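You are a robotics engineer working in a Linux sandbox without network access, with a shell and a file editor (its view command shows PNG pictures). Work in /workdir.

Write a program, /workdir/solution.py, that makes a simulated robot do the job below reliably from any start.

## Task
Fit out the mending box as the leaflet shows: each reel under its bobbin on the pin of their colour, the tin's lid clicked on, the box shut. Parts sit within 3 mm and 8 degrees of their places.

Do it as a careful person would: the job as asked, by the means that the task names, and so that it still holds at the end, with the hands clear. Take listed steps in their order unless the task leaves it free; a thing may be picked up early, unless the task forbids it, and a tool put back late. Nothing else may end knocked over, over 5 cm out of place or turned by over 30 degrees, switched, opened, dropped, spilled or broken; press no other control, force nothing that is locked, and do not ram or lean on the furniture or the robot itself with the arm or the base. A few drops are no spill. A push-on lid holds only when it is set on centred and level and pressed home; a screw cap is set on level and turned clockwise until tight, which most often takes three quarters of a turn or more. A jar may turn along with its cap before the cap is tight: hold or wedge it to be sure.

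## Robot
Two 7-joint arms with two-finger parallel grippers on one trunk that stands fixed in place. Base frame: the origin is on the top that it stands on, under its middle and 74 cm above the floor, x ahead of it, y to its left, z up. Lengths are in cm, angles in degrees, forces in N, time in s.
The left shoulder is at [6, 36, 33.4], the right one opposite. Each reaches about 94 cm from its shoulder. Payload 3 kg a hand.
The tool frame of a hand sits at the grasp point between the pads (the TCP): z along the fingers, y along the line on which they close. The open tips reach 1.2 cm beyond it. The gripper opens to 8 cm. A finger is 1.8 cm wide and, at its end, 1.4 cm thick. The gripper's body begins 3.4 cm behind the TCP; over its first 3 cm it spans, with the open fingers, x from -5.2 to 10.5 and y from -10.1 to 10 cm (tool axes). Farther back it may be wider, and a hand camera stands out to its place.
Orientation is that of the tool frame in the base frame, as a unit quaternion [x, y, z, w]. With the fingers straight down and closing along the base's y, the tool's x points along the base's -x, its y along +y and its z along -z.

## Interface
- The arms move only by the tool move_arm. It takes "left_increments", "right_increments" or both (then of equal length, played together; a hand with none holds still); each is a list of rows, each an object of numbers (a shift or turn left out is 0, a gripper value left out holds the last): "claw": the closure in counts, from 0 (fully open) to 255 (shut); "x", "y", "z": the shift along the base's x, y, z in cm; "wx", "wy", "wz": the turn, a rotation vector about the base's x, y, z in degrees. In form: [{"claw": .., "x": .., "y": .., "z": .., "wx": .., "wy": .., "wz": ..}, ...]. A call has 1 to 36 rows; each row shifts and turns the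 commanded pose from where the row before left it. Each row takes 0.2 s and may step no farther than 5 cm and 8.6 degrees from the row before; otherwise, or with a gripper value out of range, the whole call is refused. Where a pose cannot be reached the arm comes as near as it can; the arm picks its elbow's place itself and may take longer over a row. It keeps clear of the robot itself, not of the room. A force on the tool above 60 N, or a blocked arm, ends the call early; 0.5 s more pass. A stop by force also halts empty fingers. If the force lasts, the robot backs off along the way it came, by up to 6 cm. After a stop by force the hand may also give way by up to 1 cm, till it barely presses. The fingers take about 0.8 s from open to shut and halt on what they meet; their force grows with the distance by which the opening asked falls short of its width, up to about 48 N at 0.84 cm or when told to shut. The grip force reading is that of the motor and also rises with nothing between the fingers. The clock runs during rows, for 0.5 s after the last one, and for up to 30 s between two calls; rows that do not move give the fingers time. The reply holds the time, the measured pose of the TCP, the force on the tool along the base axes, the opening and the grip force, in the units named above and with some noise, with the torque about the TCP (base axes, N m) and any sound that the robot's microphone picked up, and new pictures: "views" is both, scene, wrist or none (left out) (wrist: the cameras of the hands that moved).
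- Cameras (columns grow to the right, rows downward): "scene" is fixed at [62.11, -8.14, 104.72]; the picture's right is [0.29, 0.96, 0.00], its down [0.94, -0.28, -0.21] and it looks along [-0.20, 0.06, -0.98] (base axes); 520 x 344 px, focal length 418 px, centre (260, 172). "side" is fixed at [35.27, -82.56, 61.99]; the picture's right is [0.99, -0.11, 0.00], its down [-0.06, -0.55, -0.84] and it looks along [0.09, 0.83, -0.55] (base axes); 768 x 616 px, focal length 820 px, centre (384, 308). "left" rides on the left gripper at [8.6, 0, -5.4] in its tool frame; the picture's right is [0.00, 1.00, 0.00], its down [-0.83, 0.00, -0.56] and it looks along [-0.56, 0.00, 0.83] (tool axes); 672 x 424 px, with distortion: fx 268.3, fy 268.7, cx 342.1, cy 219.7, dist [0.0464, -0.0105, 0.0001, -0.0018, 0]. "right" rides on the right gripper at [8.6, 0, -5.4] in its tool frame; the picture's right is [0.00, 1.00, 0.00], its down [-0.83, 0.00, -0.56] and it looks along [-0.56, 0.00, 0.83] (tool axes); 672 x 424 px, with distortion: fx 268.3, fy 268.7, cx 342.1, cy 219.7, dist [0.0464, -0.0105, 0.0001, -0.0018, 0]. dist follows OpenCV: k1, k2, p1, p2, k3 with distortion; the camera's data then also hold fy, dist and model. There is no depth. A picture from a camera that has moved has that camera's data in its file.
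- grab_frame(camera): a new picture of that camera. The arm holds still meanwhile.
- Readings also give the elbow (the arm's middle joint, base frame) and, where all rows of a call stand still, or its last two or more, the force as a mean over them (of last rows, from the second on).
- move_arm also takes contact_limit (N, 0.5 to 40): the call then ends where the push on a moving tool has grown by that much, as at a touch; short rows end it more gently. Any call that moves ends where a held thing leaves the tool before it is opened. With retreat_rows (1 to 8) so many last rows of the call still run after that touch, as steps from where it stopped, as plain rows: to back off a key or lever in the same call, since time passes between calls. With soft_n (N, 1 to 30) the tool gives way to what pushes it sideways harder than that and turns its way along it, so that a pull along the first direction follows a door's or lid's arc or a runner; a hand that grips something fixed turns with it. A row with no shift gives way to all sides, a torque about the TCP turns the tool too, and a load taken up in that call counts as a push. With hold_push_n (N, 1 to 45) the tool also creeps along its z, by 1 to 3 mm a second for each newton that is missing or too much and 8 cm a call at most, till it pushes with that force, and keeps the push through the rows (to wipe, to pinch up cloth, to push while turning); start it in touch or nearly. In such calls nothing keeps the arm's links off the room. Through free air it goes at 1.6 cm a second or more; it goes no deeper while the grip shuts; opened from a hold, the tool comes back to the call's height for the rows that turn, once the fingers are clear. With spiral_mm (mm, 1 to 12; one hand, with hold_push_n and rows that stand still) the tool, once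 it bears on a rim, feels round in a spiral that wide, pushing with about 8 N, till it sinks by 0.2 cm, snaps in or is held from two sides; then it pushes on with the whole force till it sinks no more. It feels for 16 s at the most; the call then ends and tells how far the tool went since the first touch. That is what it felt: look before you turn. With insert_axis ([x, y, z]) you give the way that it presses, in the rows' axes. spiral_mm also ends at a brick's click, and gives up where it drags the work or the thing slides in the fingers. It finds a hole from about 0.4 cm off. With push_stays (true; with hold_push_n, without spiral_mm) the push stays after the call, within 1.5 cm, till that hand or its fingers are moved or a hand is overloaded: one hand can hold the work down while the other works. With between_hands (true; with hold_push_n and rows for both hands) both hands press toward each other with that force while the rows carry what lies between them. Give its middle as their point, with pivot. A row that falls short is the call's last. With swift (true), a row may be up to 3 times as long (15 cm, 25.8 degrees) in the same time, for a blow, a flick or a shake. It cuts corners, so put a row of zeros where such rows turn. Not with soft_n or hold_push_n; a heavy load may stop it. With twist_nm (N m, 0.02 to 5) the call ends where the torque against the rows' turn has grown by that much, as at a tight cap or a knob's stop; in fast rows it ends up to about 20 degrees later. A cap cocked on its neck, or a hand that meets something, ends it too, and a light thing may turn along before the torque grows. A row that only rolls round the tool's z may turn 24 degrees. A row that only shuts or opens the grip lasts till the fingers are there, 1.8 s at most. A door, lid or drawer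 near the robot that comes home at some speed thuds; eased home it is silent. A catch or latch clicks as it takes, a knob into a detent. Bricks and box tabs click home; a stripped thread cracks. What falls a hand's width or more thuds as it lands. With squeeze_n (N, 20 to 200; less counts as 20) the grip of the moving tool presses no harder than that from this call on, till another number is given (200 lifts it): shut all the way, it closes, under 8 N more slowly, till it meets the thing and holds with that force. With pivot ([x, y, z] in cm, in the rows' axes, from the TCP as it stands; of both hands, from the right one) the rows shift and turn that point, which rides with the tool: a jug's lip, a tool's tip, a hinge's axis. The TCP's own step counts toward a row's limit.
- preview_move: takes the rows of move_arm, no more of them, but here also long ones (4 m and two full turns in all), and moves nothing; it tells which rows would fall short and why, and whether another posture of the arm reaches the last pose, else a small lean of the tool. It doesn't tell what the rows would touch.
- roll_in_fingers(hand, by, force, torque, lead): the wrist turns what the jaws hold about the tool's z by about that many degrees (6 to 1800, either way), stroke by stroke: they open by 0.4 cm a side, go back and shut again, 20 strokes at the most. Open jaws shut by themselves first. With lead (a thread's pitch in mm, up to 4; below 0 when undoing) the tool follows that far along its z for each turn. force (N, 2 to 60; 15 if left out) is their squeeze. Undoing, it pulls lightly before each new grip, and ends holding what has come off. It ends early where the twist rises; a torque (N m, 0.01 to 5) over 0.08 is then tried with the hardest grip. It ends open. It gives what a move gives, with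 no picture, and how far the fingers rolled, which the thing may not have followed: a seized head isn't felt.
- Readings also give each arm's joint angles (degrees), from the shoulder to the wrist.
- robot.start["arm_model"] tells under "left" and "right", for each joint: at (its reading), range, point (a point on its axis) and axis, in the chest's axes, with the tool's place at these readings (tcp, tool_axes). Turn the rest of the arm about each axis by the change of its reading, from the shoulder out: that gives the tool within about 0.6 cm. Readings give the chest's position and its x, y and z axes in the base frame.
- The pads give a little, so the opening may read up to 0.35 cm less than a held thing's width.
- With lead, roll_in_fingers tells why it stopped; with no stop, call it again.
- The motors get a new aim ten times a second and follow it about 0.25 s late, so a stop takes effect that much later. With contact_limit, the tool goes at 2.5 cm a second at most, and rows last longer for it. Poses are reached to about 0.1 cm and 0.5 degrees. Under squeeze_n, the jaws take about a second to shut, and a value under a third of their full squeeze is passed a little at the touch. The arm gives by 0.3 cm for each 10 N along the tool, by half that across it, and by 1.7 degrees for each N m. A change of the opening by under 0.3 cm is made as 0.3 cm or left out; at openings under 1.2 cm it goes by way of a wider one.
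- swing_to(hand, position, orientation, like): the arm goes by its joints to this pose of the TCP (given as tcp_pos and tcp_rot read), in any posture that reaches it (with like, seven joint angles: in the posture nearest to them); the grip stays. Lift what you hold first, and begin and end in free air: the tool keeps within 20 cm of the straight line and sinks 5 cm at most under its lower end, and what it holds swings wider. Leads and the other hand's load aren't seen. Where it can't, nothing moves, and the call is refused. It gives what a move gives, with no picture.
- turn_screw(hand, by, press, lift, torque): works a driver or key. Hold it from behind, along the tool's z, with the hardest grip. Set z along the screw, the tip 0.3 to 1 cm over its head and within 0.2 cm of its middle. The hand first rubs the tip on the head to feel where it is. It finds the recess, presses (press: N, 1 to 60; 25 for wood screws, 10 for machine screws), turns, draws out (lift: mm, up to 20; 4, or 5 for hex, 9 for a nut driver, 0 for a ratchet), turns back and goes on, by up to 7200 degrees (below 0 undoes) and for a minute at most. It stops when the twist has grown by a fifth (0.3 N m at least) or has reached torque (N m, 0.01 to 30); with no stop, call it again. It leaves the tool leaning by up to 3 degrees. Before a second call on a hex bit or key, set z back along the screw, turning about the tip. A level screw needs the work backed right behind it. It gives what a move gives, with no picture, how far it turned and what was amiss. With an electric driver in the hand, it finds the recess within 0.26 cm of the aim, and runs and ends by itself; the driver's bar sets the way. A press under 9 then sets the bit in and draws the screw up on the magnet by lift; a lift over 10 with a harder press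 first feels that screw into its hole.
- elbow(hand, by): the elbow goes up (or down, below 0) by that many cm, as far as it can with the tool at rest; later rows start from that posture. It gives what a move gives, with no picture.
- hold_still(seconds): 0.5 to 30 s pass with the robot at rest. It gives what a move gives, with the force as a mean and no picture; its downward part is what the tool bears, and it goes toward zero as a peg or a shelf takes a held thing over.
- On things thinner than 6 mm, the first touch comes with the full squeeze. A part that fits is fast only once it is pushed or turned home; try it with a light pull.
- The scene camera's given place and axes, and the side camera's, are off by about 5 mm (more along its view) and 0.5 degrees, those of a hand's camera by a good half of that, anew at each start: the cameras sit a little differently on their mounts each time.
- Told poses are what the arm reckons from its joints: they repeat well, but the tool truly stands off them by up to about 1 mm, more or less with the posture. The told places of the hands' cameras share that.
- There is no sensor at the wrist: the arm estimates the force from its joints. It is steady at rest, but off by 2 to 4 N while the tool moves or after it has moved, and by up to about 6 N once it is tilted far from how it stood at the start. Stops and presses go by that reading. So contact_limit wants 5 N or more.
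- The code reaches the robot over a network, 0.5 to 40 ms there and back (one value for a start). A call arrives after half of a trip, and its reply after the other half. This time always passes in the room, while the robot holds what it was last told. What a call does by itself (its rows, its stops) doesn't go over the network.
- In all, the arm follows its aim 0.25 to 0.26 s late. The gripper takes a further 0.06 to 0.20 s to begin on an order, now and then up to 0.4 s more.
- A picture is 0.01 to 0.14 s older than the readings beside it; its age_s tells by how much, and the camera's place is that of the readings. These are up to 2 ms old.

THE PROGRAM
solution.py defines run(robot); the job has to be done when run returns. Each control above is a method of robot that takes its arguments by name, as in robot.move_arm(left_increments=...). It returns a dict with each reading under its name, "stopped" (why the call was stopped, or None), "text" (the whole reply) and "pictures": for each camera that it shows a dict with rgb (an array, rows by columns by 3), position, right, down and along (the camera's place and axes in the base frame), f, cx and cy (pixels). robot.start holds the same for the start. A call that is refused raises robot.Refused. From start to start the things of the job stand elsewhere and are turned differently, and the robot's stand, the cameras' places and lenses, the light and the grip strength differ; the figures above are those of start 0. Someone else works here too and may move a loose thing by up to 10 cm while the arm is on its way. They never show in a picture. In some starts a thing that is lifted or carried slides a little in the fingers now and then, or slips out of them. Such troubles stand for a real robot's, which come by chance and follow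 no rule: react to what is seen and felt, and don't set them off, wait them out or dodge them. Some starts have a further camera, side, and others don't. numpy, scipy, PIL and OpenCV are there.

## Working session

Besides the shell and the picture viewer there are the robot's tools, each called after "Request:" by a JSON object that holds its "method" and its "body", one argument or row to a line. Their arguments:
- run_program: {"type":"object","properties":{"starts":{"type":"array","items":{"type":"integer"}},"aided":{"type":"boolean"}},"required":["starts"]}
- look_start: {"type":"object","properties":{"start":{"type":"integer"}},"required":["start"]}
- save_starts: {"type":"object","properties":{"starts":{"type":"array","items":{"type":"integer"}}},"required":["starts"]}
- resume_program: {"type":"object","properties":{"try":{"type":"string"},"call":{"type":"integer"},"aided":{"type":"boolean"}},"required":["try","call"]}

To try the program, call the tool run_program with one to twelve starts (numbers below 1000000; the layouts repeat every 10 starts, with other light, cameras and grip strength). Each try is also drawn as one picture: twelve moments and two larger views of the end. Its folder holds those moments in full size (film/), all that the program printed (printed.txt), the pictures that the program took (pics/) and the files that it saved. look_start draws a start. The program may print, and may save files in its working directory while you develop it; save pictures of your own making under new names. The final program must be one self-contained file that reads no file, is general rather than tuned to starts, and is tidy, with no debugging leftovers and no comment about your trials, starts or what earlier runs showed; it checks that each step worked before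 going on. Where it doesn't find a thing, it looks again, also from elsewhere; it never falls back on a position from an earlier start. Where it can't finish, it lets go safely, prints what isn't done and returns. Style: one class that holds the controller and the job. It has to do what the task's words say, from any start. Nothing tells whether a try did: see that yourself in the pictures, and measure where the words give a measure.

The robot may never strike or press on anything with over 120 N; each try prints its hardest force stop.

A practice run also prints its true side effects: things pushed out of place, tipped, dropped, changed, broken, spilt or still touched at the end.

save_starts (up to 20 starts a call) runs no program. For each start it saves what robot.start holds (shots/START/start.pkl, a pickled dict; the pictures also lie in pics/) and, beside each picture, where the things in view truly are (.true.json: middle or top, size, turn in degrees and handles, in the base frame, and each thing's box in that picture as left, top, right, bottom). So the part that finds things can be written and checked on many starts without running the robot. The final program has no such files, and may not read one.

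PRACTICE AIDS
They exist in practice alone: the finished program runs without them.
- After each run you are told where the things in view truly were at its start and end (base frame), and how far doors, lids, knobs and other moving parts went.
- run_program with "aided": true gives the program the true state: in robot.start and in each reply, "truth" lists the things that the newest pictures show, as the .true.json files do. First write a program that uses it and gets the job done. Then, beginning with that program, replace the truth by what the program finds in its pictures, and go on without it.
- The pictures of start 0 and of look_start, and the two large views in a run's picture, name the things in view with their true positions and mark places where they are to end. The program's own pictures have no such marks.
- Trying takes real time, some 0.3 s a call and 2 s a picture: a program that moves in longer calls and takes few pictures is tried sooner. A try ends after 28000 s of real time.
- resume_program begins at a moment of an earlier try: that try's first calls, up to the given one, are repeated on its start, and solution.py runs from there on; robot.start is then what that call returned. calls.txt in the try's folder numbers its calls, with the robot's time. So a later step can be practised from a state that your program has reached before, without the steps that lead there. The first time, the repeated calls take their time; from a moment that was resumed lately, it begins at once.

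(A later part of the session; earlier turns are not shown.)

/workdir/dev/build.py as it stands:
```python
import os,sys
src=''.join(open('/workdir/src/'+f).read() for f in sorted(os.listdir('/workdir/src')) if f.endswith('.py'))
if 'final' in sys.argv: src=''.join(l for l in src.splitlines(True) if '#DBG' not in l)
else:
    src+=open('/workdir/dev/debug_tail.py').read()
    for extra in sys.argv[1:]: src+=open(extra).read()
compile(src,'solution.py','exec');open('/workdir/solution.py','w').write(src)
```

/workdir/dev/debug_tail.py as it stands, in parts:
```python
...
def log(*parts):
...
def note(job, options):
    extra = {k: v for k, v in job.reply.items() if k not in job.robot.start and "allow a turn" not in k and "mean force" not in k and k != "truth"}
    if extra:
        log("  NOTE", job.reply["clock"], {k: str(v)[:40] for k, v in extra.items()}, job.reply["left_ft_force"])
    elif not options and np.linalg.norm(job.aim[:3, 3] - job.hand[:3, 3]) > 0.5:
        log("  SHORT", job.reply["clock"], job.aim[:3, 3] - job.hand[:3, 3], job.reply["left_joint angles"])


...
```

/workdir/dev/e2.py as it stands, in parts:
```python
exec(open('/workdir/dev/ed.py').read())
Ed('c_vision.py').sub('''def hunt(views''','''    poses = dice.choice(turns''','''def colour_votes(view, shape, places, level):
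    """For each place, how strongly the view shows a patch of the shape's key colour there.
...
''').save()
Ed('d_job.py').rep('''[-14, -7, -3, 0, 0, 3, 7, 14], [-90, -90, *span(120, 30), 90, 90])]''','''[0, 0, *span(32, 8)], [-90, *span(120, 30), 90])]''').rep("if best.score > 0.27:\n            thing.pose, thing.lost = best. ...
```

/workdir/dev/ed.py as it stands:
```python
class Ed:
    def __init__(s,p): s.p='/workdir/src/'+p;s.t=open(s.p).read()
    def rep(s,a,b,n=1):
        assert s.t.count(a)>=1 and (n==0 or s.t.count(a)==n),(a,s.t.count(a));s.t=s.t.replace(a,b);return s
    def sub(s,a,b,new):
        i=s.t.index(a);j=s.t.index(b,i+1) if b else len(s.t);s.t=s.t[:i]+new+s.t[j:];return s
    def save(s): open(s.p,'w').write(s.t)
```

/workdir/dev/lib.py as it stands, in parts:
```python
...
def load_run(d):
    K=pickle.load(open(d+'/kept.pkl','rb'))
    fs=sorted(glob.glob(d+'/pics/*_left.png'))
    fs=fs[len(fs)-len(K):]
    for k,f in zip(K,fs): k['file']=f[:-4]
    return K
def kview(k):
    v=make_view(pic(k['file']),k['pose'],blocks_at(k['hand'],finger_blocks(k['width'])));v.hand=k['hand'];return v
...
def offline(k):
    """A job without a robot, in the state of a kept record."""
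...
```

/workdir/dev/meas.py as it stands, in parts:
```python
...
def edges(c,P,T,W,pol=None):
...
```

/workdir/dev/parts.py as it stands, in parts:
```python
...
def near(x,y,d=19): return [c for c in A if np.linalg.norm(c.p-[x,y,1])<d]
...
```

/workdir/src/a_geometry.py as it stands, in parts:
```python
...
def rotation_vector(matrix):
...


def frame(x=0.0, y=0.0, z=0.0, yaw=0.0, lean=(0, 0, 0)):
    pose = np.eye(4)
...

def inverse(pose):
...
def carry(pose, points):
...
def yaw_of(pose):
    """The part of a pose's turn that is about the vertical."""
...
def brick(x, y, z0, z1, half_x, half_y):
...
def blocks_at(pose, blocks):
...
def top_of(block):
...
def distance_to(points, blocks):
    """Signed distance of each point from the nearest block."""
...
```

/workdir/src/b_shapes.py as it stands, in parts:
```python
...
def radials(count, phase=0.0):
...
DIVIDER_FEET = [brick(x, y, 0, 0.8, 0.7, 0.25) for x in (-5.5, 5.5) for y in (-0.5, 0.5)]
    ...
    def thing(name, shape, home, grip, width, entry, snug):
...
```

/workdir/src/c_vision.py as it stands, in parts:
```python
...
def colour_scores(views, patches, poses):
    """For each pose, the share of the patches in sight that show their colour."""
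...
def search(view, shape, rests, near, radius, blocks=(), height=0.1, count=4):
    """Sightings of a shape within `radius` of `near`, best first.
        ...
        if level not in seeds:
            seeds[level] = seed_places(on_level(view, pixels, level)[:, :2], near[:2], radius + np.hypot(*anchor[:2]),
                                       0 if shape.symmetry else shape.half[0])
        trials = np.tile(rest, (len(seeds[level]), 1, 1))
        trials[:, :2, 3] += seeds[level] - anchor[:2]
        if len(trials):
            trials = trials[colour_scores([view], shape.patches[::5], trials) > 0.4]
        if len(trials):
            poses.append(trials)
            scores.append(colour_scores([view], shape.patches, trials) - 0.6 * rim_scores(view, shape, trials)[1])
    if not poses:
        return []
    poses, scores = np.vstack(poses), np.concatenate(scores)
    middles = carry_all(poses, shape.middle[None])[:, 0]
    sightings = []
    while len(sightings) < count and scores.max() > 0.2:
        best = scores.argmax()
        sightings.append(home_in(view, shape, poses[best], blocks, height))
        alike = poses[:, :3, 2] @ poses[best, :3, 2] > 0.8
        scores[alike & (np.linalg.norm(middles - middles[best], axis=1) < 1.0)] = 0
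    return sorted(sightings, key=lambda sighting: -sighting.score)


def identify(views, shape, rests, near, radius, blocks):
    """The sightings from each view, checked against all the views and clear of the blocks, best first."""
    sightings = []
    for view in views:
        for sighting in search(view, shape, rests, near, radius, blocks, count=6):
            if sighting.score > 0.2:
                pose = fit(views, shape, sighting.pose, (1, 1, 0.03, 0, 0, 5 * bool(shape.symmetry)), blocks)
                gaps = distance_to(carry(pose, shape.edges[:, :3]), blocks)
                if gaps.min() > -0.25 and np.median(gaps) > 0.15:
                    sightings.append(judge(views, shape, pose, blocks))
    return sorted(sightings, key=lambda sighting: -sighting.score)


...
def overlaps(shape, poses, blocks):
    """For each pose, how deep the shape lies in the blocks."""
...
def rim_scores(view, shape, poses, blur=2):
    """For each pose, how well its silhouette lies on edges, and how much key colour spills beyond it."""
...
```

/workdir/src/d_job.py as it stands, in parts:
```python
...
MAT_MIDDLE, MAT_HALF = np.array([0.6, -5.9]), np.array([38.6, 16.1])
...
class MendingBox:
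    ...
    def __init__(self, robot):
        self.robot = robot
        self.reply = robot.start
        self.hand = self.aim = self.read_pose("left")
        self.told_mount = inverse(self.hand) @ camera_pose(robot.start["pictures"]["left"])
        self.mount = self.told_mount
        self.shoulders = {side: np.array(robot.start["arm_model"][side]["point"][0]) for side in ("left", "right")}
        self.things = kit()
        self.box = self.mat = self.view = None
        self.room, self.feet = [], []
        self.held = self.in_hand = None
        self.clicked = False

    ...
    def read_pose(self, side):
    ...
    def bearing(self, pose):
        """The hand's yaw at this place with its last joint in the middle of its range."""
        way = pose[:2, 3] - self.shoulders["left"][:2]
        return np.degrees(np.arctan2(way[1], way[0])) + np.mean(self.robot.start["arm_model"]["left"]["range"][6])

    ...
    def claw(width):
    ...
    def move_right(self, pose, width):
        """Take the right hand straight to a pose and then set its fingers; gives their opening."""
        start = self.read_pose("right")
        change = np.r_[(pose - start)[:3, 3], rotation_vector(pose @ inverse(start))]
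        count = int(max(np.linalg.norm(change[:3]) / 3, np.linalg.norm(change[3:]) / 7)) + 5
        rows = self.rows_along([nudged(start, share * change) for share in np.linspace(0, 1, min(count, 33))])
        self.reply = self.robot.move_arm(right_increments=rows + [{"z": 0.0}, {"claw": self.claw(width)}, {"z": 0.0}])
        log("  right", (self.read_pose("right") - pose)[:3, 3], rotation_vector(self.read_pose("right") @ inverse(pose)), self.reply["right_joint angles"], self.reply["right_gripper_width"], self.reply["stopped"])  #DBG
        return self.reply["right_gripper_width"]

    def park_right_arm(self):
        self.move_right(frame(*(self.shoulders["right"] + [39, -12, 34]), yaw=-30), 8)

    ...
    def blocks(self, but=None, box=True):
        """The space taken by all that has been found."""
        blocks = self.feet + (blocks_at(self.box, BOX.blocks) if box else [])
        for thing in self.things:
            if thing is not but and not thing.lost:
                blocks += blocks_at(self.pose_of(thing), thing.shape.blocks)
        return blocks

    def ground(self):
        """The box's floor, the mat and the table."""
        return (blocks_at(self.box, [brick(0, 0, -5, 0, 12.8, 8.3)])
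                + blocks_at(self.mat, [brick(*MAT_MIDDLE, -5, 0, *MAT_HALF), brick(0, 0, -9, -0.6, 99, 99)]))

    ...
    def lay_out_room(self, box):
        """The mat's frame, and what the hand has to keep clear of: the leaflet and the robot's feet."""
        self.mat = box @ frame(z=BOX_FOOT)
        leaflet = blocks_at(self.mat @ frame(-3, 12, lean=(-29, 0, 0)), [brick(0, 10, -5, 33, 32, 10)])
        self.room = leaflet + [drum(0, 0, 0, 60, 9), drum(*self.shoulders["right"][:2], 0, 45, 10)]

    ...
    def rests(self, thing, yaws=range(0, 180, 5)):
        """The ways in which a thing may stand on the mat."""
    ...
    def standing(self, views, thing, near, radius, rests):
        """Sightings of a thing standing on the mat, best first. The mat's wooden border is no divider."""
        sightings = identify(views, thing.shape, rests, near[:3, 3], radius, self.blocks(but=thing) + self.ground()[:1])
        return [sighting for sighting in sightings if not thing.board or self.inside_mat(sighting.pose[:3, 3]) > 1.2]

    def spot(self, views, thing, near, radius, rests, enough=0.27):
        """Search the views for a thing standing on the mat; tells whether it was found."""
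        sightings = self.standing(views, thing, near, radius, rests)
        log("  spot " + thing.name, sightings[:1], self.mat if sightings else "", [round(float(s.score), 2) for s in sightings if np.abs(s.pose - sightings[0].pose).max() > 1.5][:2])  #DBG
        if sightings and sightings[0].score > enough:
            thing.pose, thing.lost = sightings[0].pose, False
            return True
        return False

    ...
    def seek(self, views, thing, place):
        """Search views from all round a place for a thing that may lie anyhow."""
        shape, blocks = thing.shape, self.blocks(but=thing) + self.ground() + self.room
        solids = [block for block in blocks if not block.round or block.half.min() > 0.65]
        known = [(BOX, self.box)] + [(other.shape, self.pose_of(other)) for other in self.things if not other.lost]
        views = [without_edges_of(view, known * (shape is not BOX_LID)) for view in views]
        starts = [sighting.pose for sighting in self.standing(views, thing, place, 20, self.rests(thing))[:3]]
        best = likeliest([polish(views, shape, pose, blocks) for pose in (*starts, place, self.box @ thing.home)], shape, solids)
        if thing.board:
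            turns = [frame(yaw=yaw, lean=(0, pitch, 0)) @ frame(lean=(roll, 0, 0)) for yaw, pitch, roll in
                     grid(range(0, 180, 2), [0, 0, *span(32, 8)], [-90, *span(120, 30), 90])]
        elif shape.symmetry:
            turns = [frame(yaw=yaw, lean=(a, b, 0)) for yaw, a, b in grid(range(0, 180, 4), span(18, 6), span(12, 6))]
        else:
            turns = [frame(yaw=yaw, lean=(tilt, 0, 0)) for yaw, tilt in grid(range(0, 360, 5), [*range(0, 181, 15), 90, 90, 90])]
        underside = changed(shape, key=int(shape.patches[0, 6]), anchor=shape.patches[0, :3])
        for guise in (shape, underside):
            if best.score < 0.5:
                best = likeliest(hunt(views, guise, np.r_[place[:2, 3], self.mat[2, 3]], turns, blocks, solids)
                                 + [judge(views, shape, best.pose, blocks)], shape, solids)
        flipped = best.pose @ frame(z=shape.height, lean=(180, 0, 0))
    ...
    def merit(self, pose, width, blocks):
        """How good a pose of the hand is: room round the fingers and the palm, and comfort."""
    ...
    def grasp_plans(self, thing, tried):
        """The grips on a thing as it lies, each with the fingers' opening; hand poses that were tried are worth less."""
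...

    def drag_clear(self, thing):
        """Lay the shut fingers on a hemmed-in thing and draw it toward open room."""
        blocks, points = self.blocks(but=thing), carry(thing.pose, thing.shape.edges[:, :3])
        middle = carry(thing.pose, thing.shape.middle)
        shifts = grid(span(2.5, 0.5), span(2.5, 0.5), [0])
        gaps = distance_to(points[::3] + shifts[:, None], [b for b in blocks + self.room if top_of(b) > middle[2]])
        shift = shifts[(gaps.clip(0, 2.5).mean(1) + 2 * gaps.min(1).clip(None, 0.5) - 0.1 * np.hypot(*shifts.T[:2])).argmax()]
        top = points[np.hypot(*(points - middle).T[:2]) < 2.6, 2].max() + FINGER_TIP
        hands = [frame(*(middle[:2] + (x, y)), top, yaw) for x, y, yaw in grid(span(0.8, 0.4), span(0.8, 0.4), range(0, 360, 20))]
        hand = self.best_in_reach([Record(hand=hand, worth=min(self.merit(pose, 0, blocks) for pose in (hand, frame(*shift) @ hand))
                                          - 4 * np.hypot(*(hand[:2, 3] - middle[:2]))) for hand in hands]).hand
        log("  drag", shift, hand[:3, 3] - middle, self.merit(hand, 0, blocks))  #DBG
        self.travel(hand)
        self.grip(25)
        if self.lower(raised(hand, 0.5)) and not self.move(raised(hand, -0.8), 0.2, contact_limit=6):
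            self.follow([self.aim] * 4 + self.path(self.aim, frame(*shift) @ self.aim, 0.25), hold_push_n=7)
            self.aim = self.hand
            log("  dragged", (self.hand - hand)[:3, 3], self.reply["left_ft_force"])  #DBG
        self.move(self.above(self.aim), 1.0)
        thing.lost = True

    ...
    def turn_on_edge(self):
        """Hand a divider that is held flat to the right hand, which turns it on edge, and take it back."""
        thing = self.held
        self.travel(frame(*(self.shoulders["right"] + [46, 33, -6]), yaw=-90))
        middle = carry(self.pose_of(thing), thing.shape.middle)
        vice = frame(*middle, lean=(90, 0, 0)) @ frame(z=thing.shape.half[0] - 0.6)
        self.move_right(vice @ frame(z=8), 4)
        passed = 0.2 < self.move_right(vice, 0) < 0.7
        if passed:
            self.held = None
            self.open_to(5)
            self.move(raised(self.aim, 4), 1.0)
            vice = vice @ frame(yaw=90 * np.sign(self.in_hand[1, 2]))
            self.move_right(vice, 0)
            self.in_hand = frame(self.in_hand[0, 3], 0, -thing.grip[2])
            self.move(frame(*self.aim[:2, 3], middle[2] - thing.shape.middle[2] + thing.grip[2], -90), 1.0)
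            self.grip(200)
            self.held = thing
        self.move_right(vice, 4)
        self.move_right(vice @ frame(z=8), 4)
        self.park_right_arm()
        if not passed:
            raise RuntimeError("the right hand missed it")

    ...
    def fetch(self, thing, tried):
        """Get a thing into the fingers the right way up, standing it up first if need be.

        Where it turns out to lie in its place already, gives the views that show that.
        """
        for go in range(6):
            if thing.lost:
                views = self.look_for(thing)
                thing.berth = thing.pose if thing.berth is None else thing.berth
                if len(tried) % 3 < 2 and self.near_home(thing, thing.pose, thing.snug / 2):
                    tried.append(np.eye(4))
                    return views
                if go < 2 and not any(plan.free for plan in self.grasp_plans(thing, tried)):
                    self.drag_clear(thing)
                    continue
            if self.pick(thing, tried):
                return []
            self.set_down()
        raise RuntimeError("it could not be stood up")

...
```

```bash
cd /workdir && cat > dev/t9.py <<'EOF'
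exec(open('/workdir/dev/lib.py').read())
K=load_run('runs/011_start6');j=offline(K[8]);views=[kview(k) for k in K[5:9]]
_h=home_in
def show(v,sh,p,tag):
    e,s=rim_scores(v,sh,p[None]);e4=rim_scores(v,sh,p[None],4)[0];print(tag,(inverse(j.mat)@p)[:2,3],round(yaw_of(inverse(j.mat)@p)),'c',colour_scores([v],sh.patches,p[None]),'e',e,e4,'spill',s)
def home_in(v,sh,p,*a):
    show(v,sh,p,'  cand');return _h(v,sh,p,*a)
for n,tp,vs in (("box's lid",frame(-27,-4.95,0,90),[2,3]),("long divider",frame(0,-13),[1,2])):
    t=j.T[n]
    for i in vs:
        show(views[i],t.shape,j.mat@tp,f'{n} view {i} true')
        S=search(views[i],t.shape,j.rests(t,(0,90)),carry(j.mat,(0,-6,0)),48,j.blocks(),count=5);print([round(s.score,2) for s in S])
EOF
python3 dev/t9.py
```

```text
box's lid view 2 true [-27.    -4.95] 90 c [0.9] e [0.42] [0.32] spill [0.81]
  cand [-32.52 -19.1 ] 0 c [0.83] e [-0.13] [-0.1] spill [0.19]
  cand [-27.37   0.75] 0 c [0.81] e [-0.01] [0.01] spill [0.19]
  cand [-38.92 -19.93] 90 c [0.81] e [0.06] [0.04] spill [0.19]
  cand [-35.41 -20.74] 0 c [0.83] e [-0.05] [-0.06] spill [0.25]
  cand [-14.83   2.64] 90 c [0.83] e [0.03] [0.04] spill [0.25]
[np.float64(0.21), np.float64(0.12), np.float64(0.11), np.float64(0.09), np.float64(0.03)]
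box's lid view 3 true [-27.    -4.95] 90 c [1.] e [0.42] [0.35] spill [0.94]
  cand [-34.15  12.04] 0 c [0.81] e [0.05] [0.03] spill [0.]
  cand [-34.52  14.25] 0 c [0.88] e [-0.1] [-0.08] spill [0.19]
  cand [-39.95  18.68] 0 c [0.87] e [0.05] [0.05] spill [0.19]
  cand [-30.38   6.29] 90 c [0.83] e [0.04] [0.04] spill [0.12]
  cand [-38.91  17.74] 0 c [0.87] e [0.05] [0.02] spill [0.19]
[np.float64(0.12), np.float64(0.12), np.float64(0.11), np.float64(0.11), np.float64(0.07)]
long divider view 1 true [  0. -13.] 0 c [1.] e [0.38] [0.3] spill [0.31]
  cand [ 15.73 -22.53] 0 c [1.] e [0.11] [0.15] spill [0.]
  cand [ 16.05 -23.75] 0 c [1.] e [-0.] [0.02] spill [0.]
  cand [-2.54  9.48] 90 c [1.] e [-0.04] [-0.02] spill [0.]
  cand [-3.2   7.71] 90 c [1.] e [-0.07] [-0.09] spill [0.]
  cand [-1.09 10.05] 90 c [1.] e [0.03] [0.01] spill [0.]
[np.float64(0.3), np.float64(0.29), np.float64(0.06), np.float64(0.06), np.float64(0.06)]
long divider view 2 true [  0. -13.] 0 c [1.] e [0.15] [0.13] spill [0.25]
  cand [-4.52 14.09] 0 c [1.] e [0.06] [0.04] spill [0.]
  cand [-3.56 14.63] 0 c [1.] e [0.02] [0.03] spill [0.]
  cand [ -2.06 -23.46] 0 c [1.] e [0.04] [0.05] spill [0.]
  cand [-1.56  9.53] 90 c [1.] e [0.06] [0.04] spill [0.]
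  cand [-0.59 10.08] 90 c [1.] e [0.01] [0.02] spill [0.]
[np.float64(0.27), np.float64(0.11), np.float64(0.11), np.float64(0.03), np.float64(0.0)]
```

```bash
cd /workdir && cat > dev/e3.py <<'EOF'
exec(open('/workdir/dev/ed.py').read())
Ed('c_vision.py').rep('''            poses.append(trials)
            scores.append(colour_scores([view], shape.patches, trials) - 0.6 * rim_scores(view, shape, trials)[1])
''','''            edges, spills = rim_scores(view, shape, trials)
            poses.append(trials)
            scores.append(colour_scores([view], shape.patches, trials) + 1.5 * edges - 0.3 * spills)
''').rep('''    sightings = []
    while len(sightings) < count and scores.max() > 0.2:
        best = scores.argmax()
        sightings.append(home_in(view, shape, poses[best], blocks, height))
        alike = poses[:, :3, 2] @ poses[best, :3, 2] > 0.8
        scores[alike & (np.linalg.norm(middles - middles[best], axis=1) < 1.0)] = 0
''','''    leaders, sightings = np.argsort(-scores)[:3000], []
    poses, middles, scores = poses[leaders], middles[leaders], scores[leaders] - overlaps(shape, poses[leaders], blocks)
    while len(sightings) < count and scores.max() > 0.2:
        best = scores.argmax()
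        sightings.append(home_in(view, shape, poses[best], blocks, height))
        scores[np.linalg.norm(middles - middles[best], axis=1) < 1.0] = 0
''').save()
Ed('d_job.py').rep("radius, self.blocks(but=thing) + self.ground()[:1])","radius, blocks)").rep('''        sightings = identify(views''','''        blocks = self.blocks(but=thing) + self.ground()[:1] + self.room[:1]
        sightings = identify(views''').save()
EOF
python3 dev/e3.py; OMP_NUM_THREADS=1 python3 dev/t4.py 'runs/006_*' 'runs/010_start[0-3]' runs/011_start6 runs/007_start16; cat dev/t6.py
```

```text
006_start10 26s 18 [] low: button tin=0.50 thimble=0.51 long divider=0.55
006_start11 64s 19 ['second short divider LOST'] low: thimble=0.45 red bobbin=0.52 green bobbin=0.53
006_start12 31s 18 [] low: thimble=0.49 button tin=0.55 second short divider=0.55
006_start13 25s 18 [] low: thimble=0.45 button tin=0.48 long divider=0.49
006_start14 22s 18 [] low: thimble=0.49 button tin=0.53 pincushion=0.54
006_start15 32s 18 [] low: thimble=0.50 button tin=0.54 pincushion=0.57
006_start4 24s 18 [] low: thimble=0.48 button tin=0.50 green bobbin=0.55
006_start5 26s 18 [] low: thimble=0.50 button tin=0.54 green bobbin=0.55
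006_start6 32s 18 [] low: thimble=0.50 pincushion=0.55 button tin=0.56
006_start7 63s 19 ['second short divider LOST'] low: thimble=0.51 pincushion=0.56 button tin=0.56
006_start8 33s 18 [] low: thimble=0.49 button tin=0.53 pincushion=0.55
006_start9 32s 18 [] low: button tin=0.50 thimble=0.50 pincushion=0.51
010_start0 30s 18 [] low: thimble=0.47 pincushion=0.51 button tin=0.55
010_start1 30s 18 [] low: thimble=0.46 button tin=0.51 long divider=0.54
010_start2 28s 18 [] low: thimble=0.46 button tin=0.46 second short divider=0.49
010_start3 25s 18 [] low: button tin=0.50 thimble=0.52 second short divider=0.57
011_start6 33s 18 [] low: thimble=0.51 button tin=0.55 long divider=0.57
007_start16 33s 18 [] low: thimble=0.46 button tin=0.52 pincushion=0.55
exec(open('/workdir/dev/lib.py').read())
for s in range(20):
    p=pickle.load(open(f'shots/{s}/start.pkl','rb'))['pictures']['scene'];v=make_view(p,camera_pose(p));t0=time.time()
    S=search(v,BOX,[frame(z=1,yaw=y) for y in range(0,360,4)],np.array([45.,0,1]),55,(),.1,count=2)
    print(s,[round(float(x.score),2) for x in S],(inverse(true_box(s))@S[0].pose)[:2,3].round(1),end='; ')
```

```bash
cd /workdir && cat > dev/e4.py <<'EOF'
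exec(open('/workdir/dev/ed.py').read())
Ed('d_job.py').sub('''        sightings = identify(views''','''    def spot(''','''        if thing.board:
            blocks += blocks_at(self.mat, [brick(*(MAT_MIDDLE + out[:2] * (MAT_HALF + 59)), -5, 1, 60, 60) for out in radials(4)])
        return identify(views, thing.shape, rests, near[:3, 3], radius, blocks)

''').save()
EOF
python3 dev/e4.py; OMP_NUM_THREADS=1 python3 dev/t4.py 'runs/006_start1[12]' 'runs/006_start[679]' 'runs/007_start[57]' runs/011_start6; python3 dev/t6.py
```

```text
006_start11 27s 18 [] low: thimble=0.45 red bobbin=0.52 green bobbin=0.53
006_start12 29s 18 [] low: thimble=0.49 button tin=0.55 second short divider=0.55
006_start6 30s 18 [] low: thimble=0.50 pincushion=0.55 button tin=0.56
006_start7 28s 18 [] low: thimble=0.51 pincushion=0.56 button tin=0.56
006_start9 30s 18 [] low: button tin=0.50 thimble=0.50 pincushion=0.51
007_start5 26s 18 [] low: thimble=0.52 button tin=0.53 pincushion=0.55
007_start7 34s 18 [] low: thimble=0.50 button tin=0.54 blue bobbin=0.56
011_start6 36s 18 [] low: thimble=0.51 button tin=0.55 long divider=0.57
0 [0.37, 0.37] [-0.8  0.7]; 1 [0.47, 0.47] [0.3 0.3]; 2 [0.53, 0.53] [-0.2 -0.9]; 3 [0.54, 0.54] [-0.6  0.5]; 4 [0.48, 0.48] [0.2 0.1]; 5 [0.43, 0.43] [ 0.5 -0.1]; 6 [0.52, 0.51] [0.9 0.1]; 7 [0.51, 0.51] [0.5 1.3]; 8 [0.37, 0.37] [0.8 0.1]; 9 [0.43, 0.42] [-1.2  0.1]; 10 [0.2, 0.19] [1.  0.6]; 11 [0.51, 0.51] [-0.2  0.8]; 12 [0.55, 0.54] [-1.1 -0.4]; 13 [0.5, 0.5] [-0.   0.4]; 14 [0.35, 0.34] [-0.2 -0.1]; 15 [0.51, 0.5] [-0.4  0.2]; 16 [0.47, 0.47] [ 0.1 -1.7]; 17 [0.44, 0.43] [0.1 0.1]; 18 [0.5, 0.49] [-0.1 -0.1]; 19 [0.44, 0.44] [-0.6 -0.3]; 
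```

```bash
cd /workdir && cat > dev/e5.py <<'EOF'
exec(open('/workdir/dev/ed.py').read())
Ed('d_job.py').sub('''    def drag_clear(self''','''        top = points[''','''    def drag_clear(self, thing, plans):
        """Lay the shut fingers on a hemmed-in thing and draw it to where one of the planned grips has room."""
        blocks, points = self.blocks(but=thing), carry(thing.pose, thing.shape.edges[:, :3])
        middle = carry(thing.pose, thing.shape.middle)
        walls = [block for block in blocks + self.room if top_of(block) > middle[2]]
        plans = plans[::1 + 2 * (len(plans) // 160)]

        def gain(shift):
            gaps = distance_to(points + np.outer([0, 0.5, 1], shift)[:, None], walls).min(1).clip(None, 0)
            room = max(self.merit(frame(*shift) @ plan.hand, plan.opening, blocks) - plan.drawback for plan in plans)
            return room + 60 * (gaps.min() - gaps[0]) - 0.3 * np.linalg.norm(shift)

        shift = max((length * way for way in radials(8) @ self.box[:3, :3].T for length in (0.8, 1.6, 2.6)), key=gain)
''').rep('''                if go < 2 and not any(plan.free for plan in self.grasp_plans(thing, tried)):
                    self.drag_clear(thing)
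''','''                plans = self.grasp_plans(thing, tried)
                if go < 2 and plans and not any(plan.free for plan in plans):
                    self.drag_clear(thing, plans)
''').rep('''frame(*(self.shoulders["right"] + [46, 33, -6]), yaw=-90)''','''frame(*(self.shoulders["right"] + [46, 33]), self.mat[2, 3] + 27, -90)''').rep('''frame(*(self.shoulders["right"] + [39, -12, 34]), yaw=-30)''','''frame(*(self.shoulders["right"] + [39, -12]), 34, -30)''').rep('''["point"][0]) for side''','''["point"][0][:2]) for side''').rep('''self.shoulders["left"][:2]''','''self.shoulders["left"]''').rep('''self.shoulders["right"][:2]''','''self.shoulders["right"]''').rep('''        for thing in self.things:
            thing.berth = thing.pose
            if thing.board and not thing.lost:
                self.feet += blocks_at(thing.pose, DIVIDER_FEET)
''','''        for thing in self.things:
            self.note_berth(thing)

    def note_berth(self, thing):
        """Remember where a thing first stood. A divider stands in feet, which stay on the mat."""
        if thing.berth is None and not thing.lost:
            thing.berth = frame(*thing.pose[:2, 3], self.mat[2, 3], yaw_of(thing.pose))
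            self.feet += blocks_at(thing.berth, DIVIDER_FEET * thing.board)
''').rep('''                thing.berth = thing.pose if thing.berth is None else thing.berth
''','''                self.note_berth(thing)
''').rep('''        self.reply = self.robot.move_arm(right_increments=rows + [{"z": 0.0}, {"claw": self.claw(width)}, {"z": 0.0}])
        log("  right", (self.read_pose("right") - pose)[:3, 3], rotation_vector(self.read_pose("right") @ inverse(pose)), self.reply["right_joint angles"], self.reply["right_gripper_width"], self.reply["stopped"])  #DBG
''','''        self.reply = self.robot.move_arm(right_increments=rows)
        log("  right", (self.read_pose("right") - pose)[:3, 3], rotation_vector(self.read_pose("right") @ inverse(pose)), self.reply["right_joint angles"], self.reply["right_gripper_width"], self.reply["right_ft_force"], self.reply["stopped"])  #DBG
        self.reply = self.robot.move_arm(right_increments=[{"claw": self.claw(width)}, {"z": 0.0}])
''').save()
p='/workdir/dev/debug_tail.py';s=open(p).read()
s=s.replace('and k != "truth"','and k not in ("truth", "stops so far")');open(p,'w').write(s)
EOF
python3 dev/e5.py; python3 dev/build.py
```

```text
(no output)
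```

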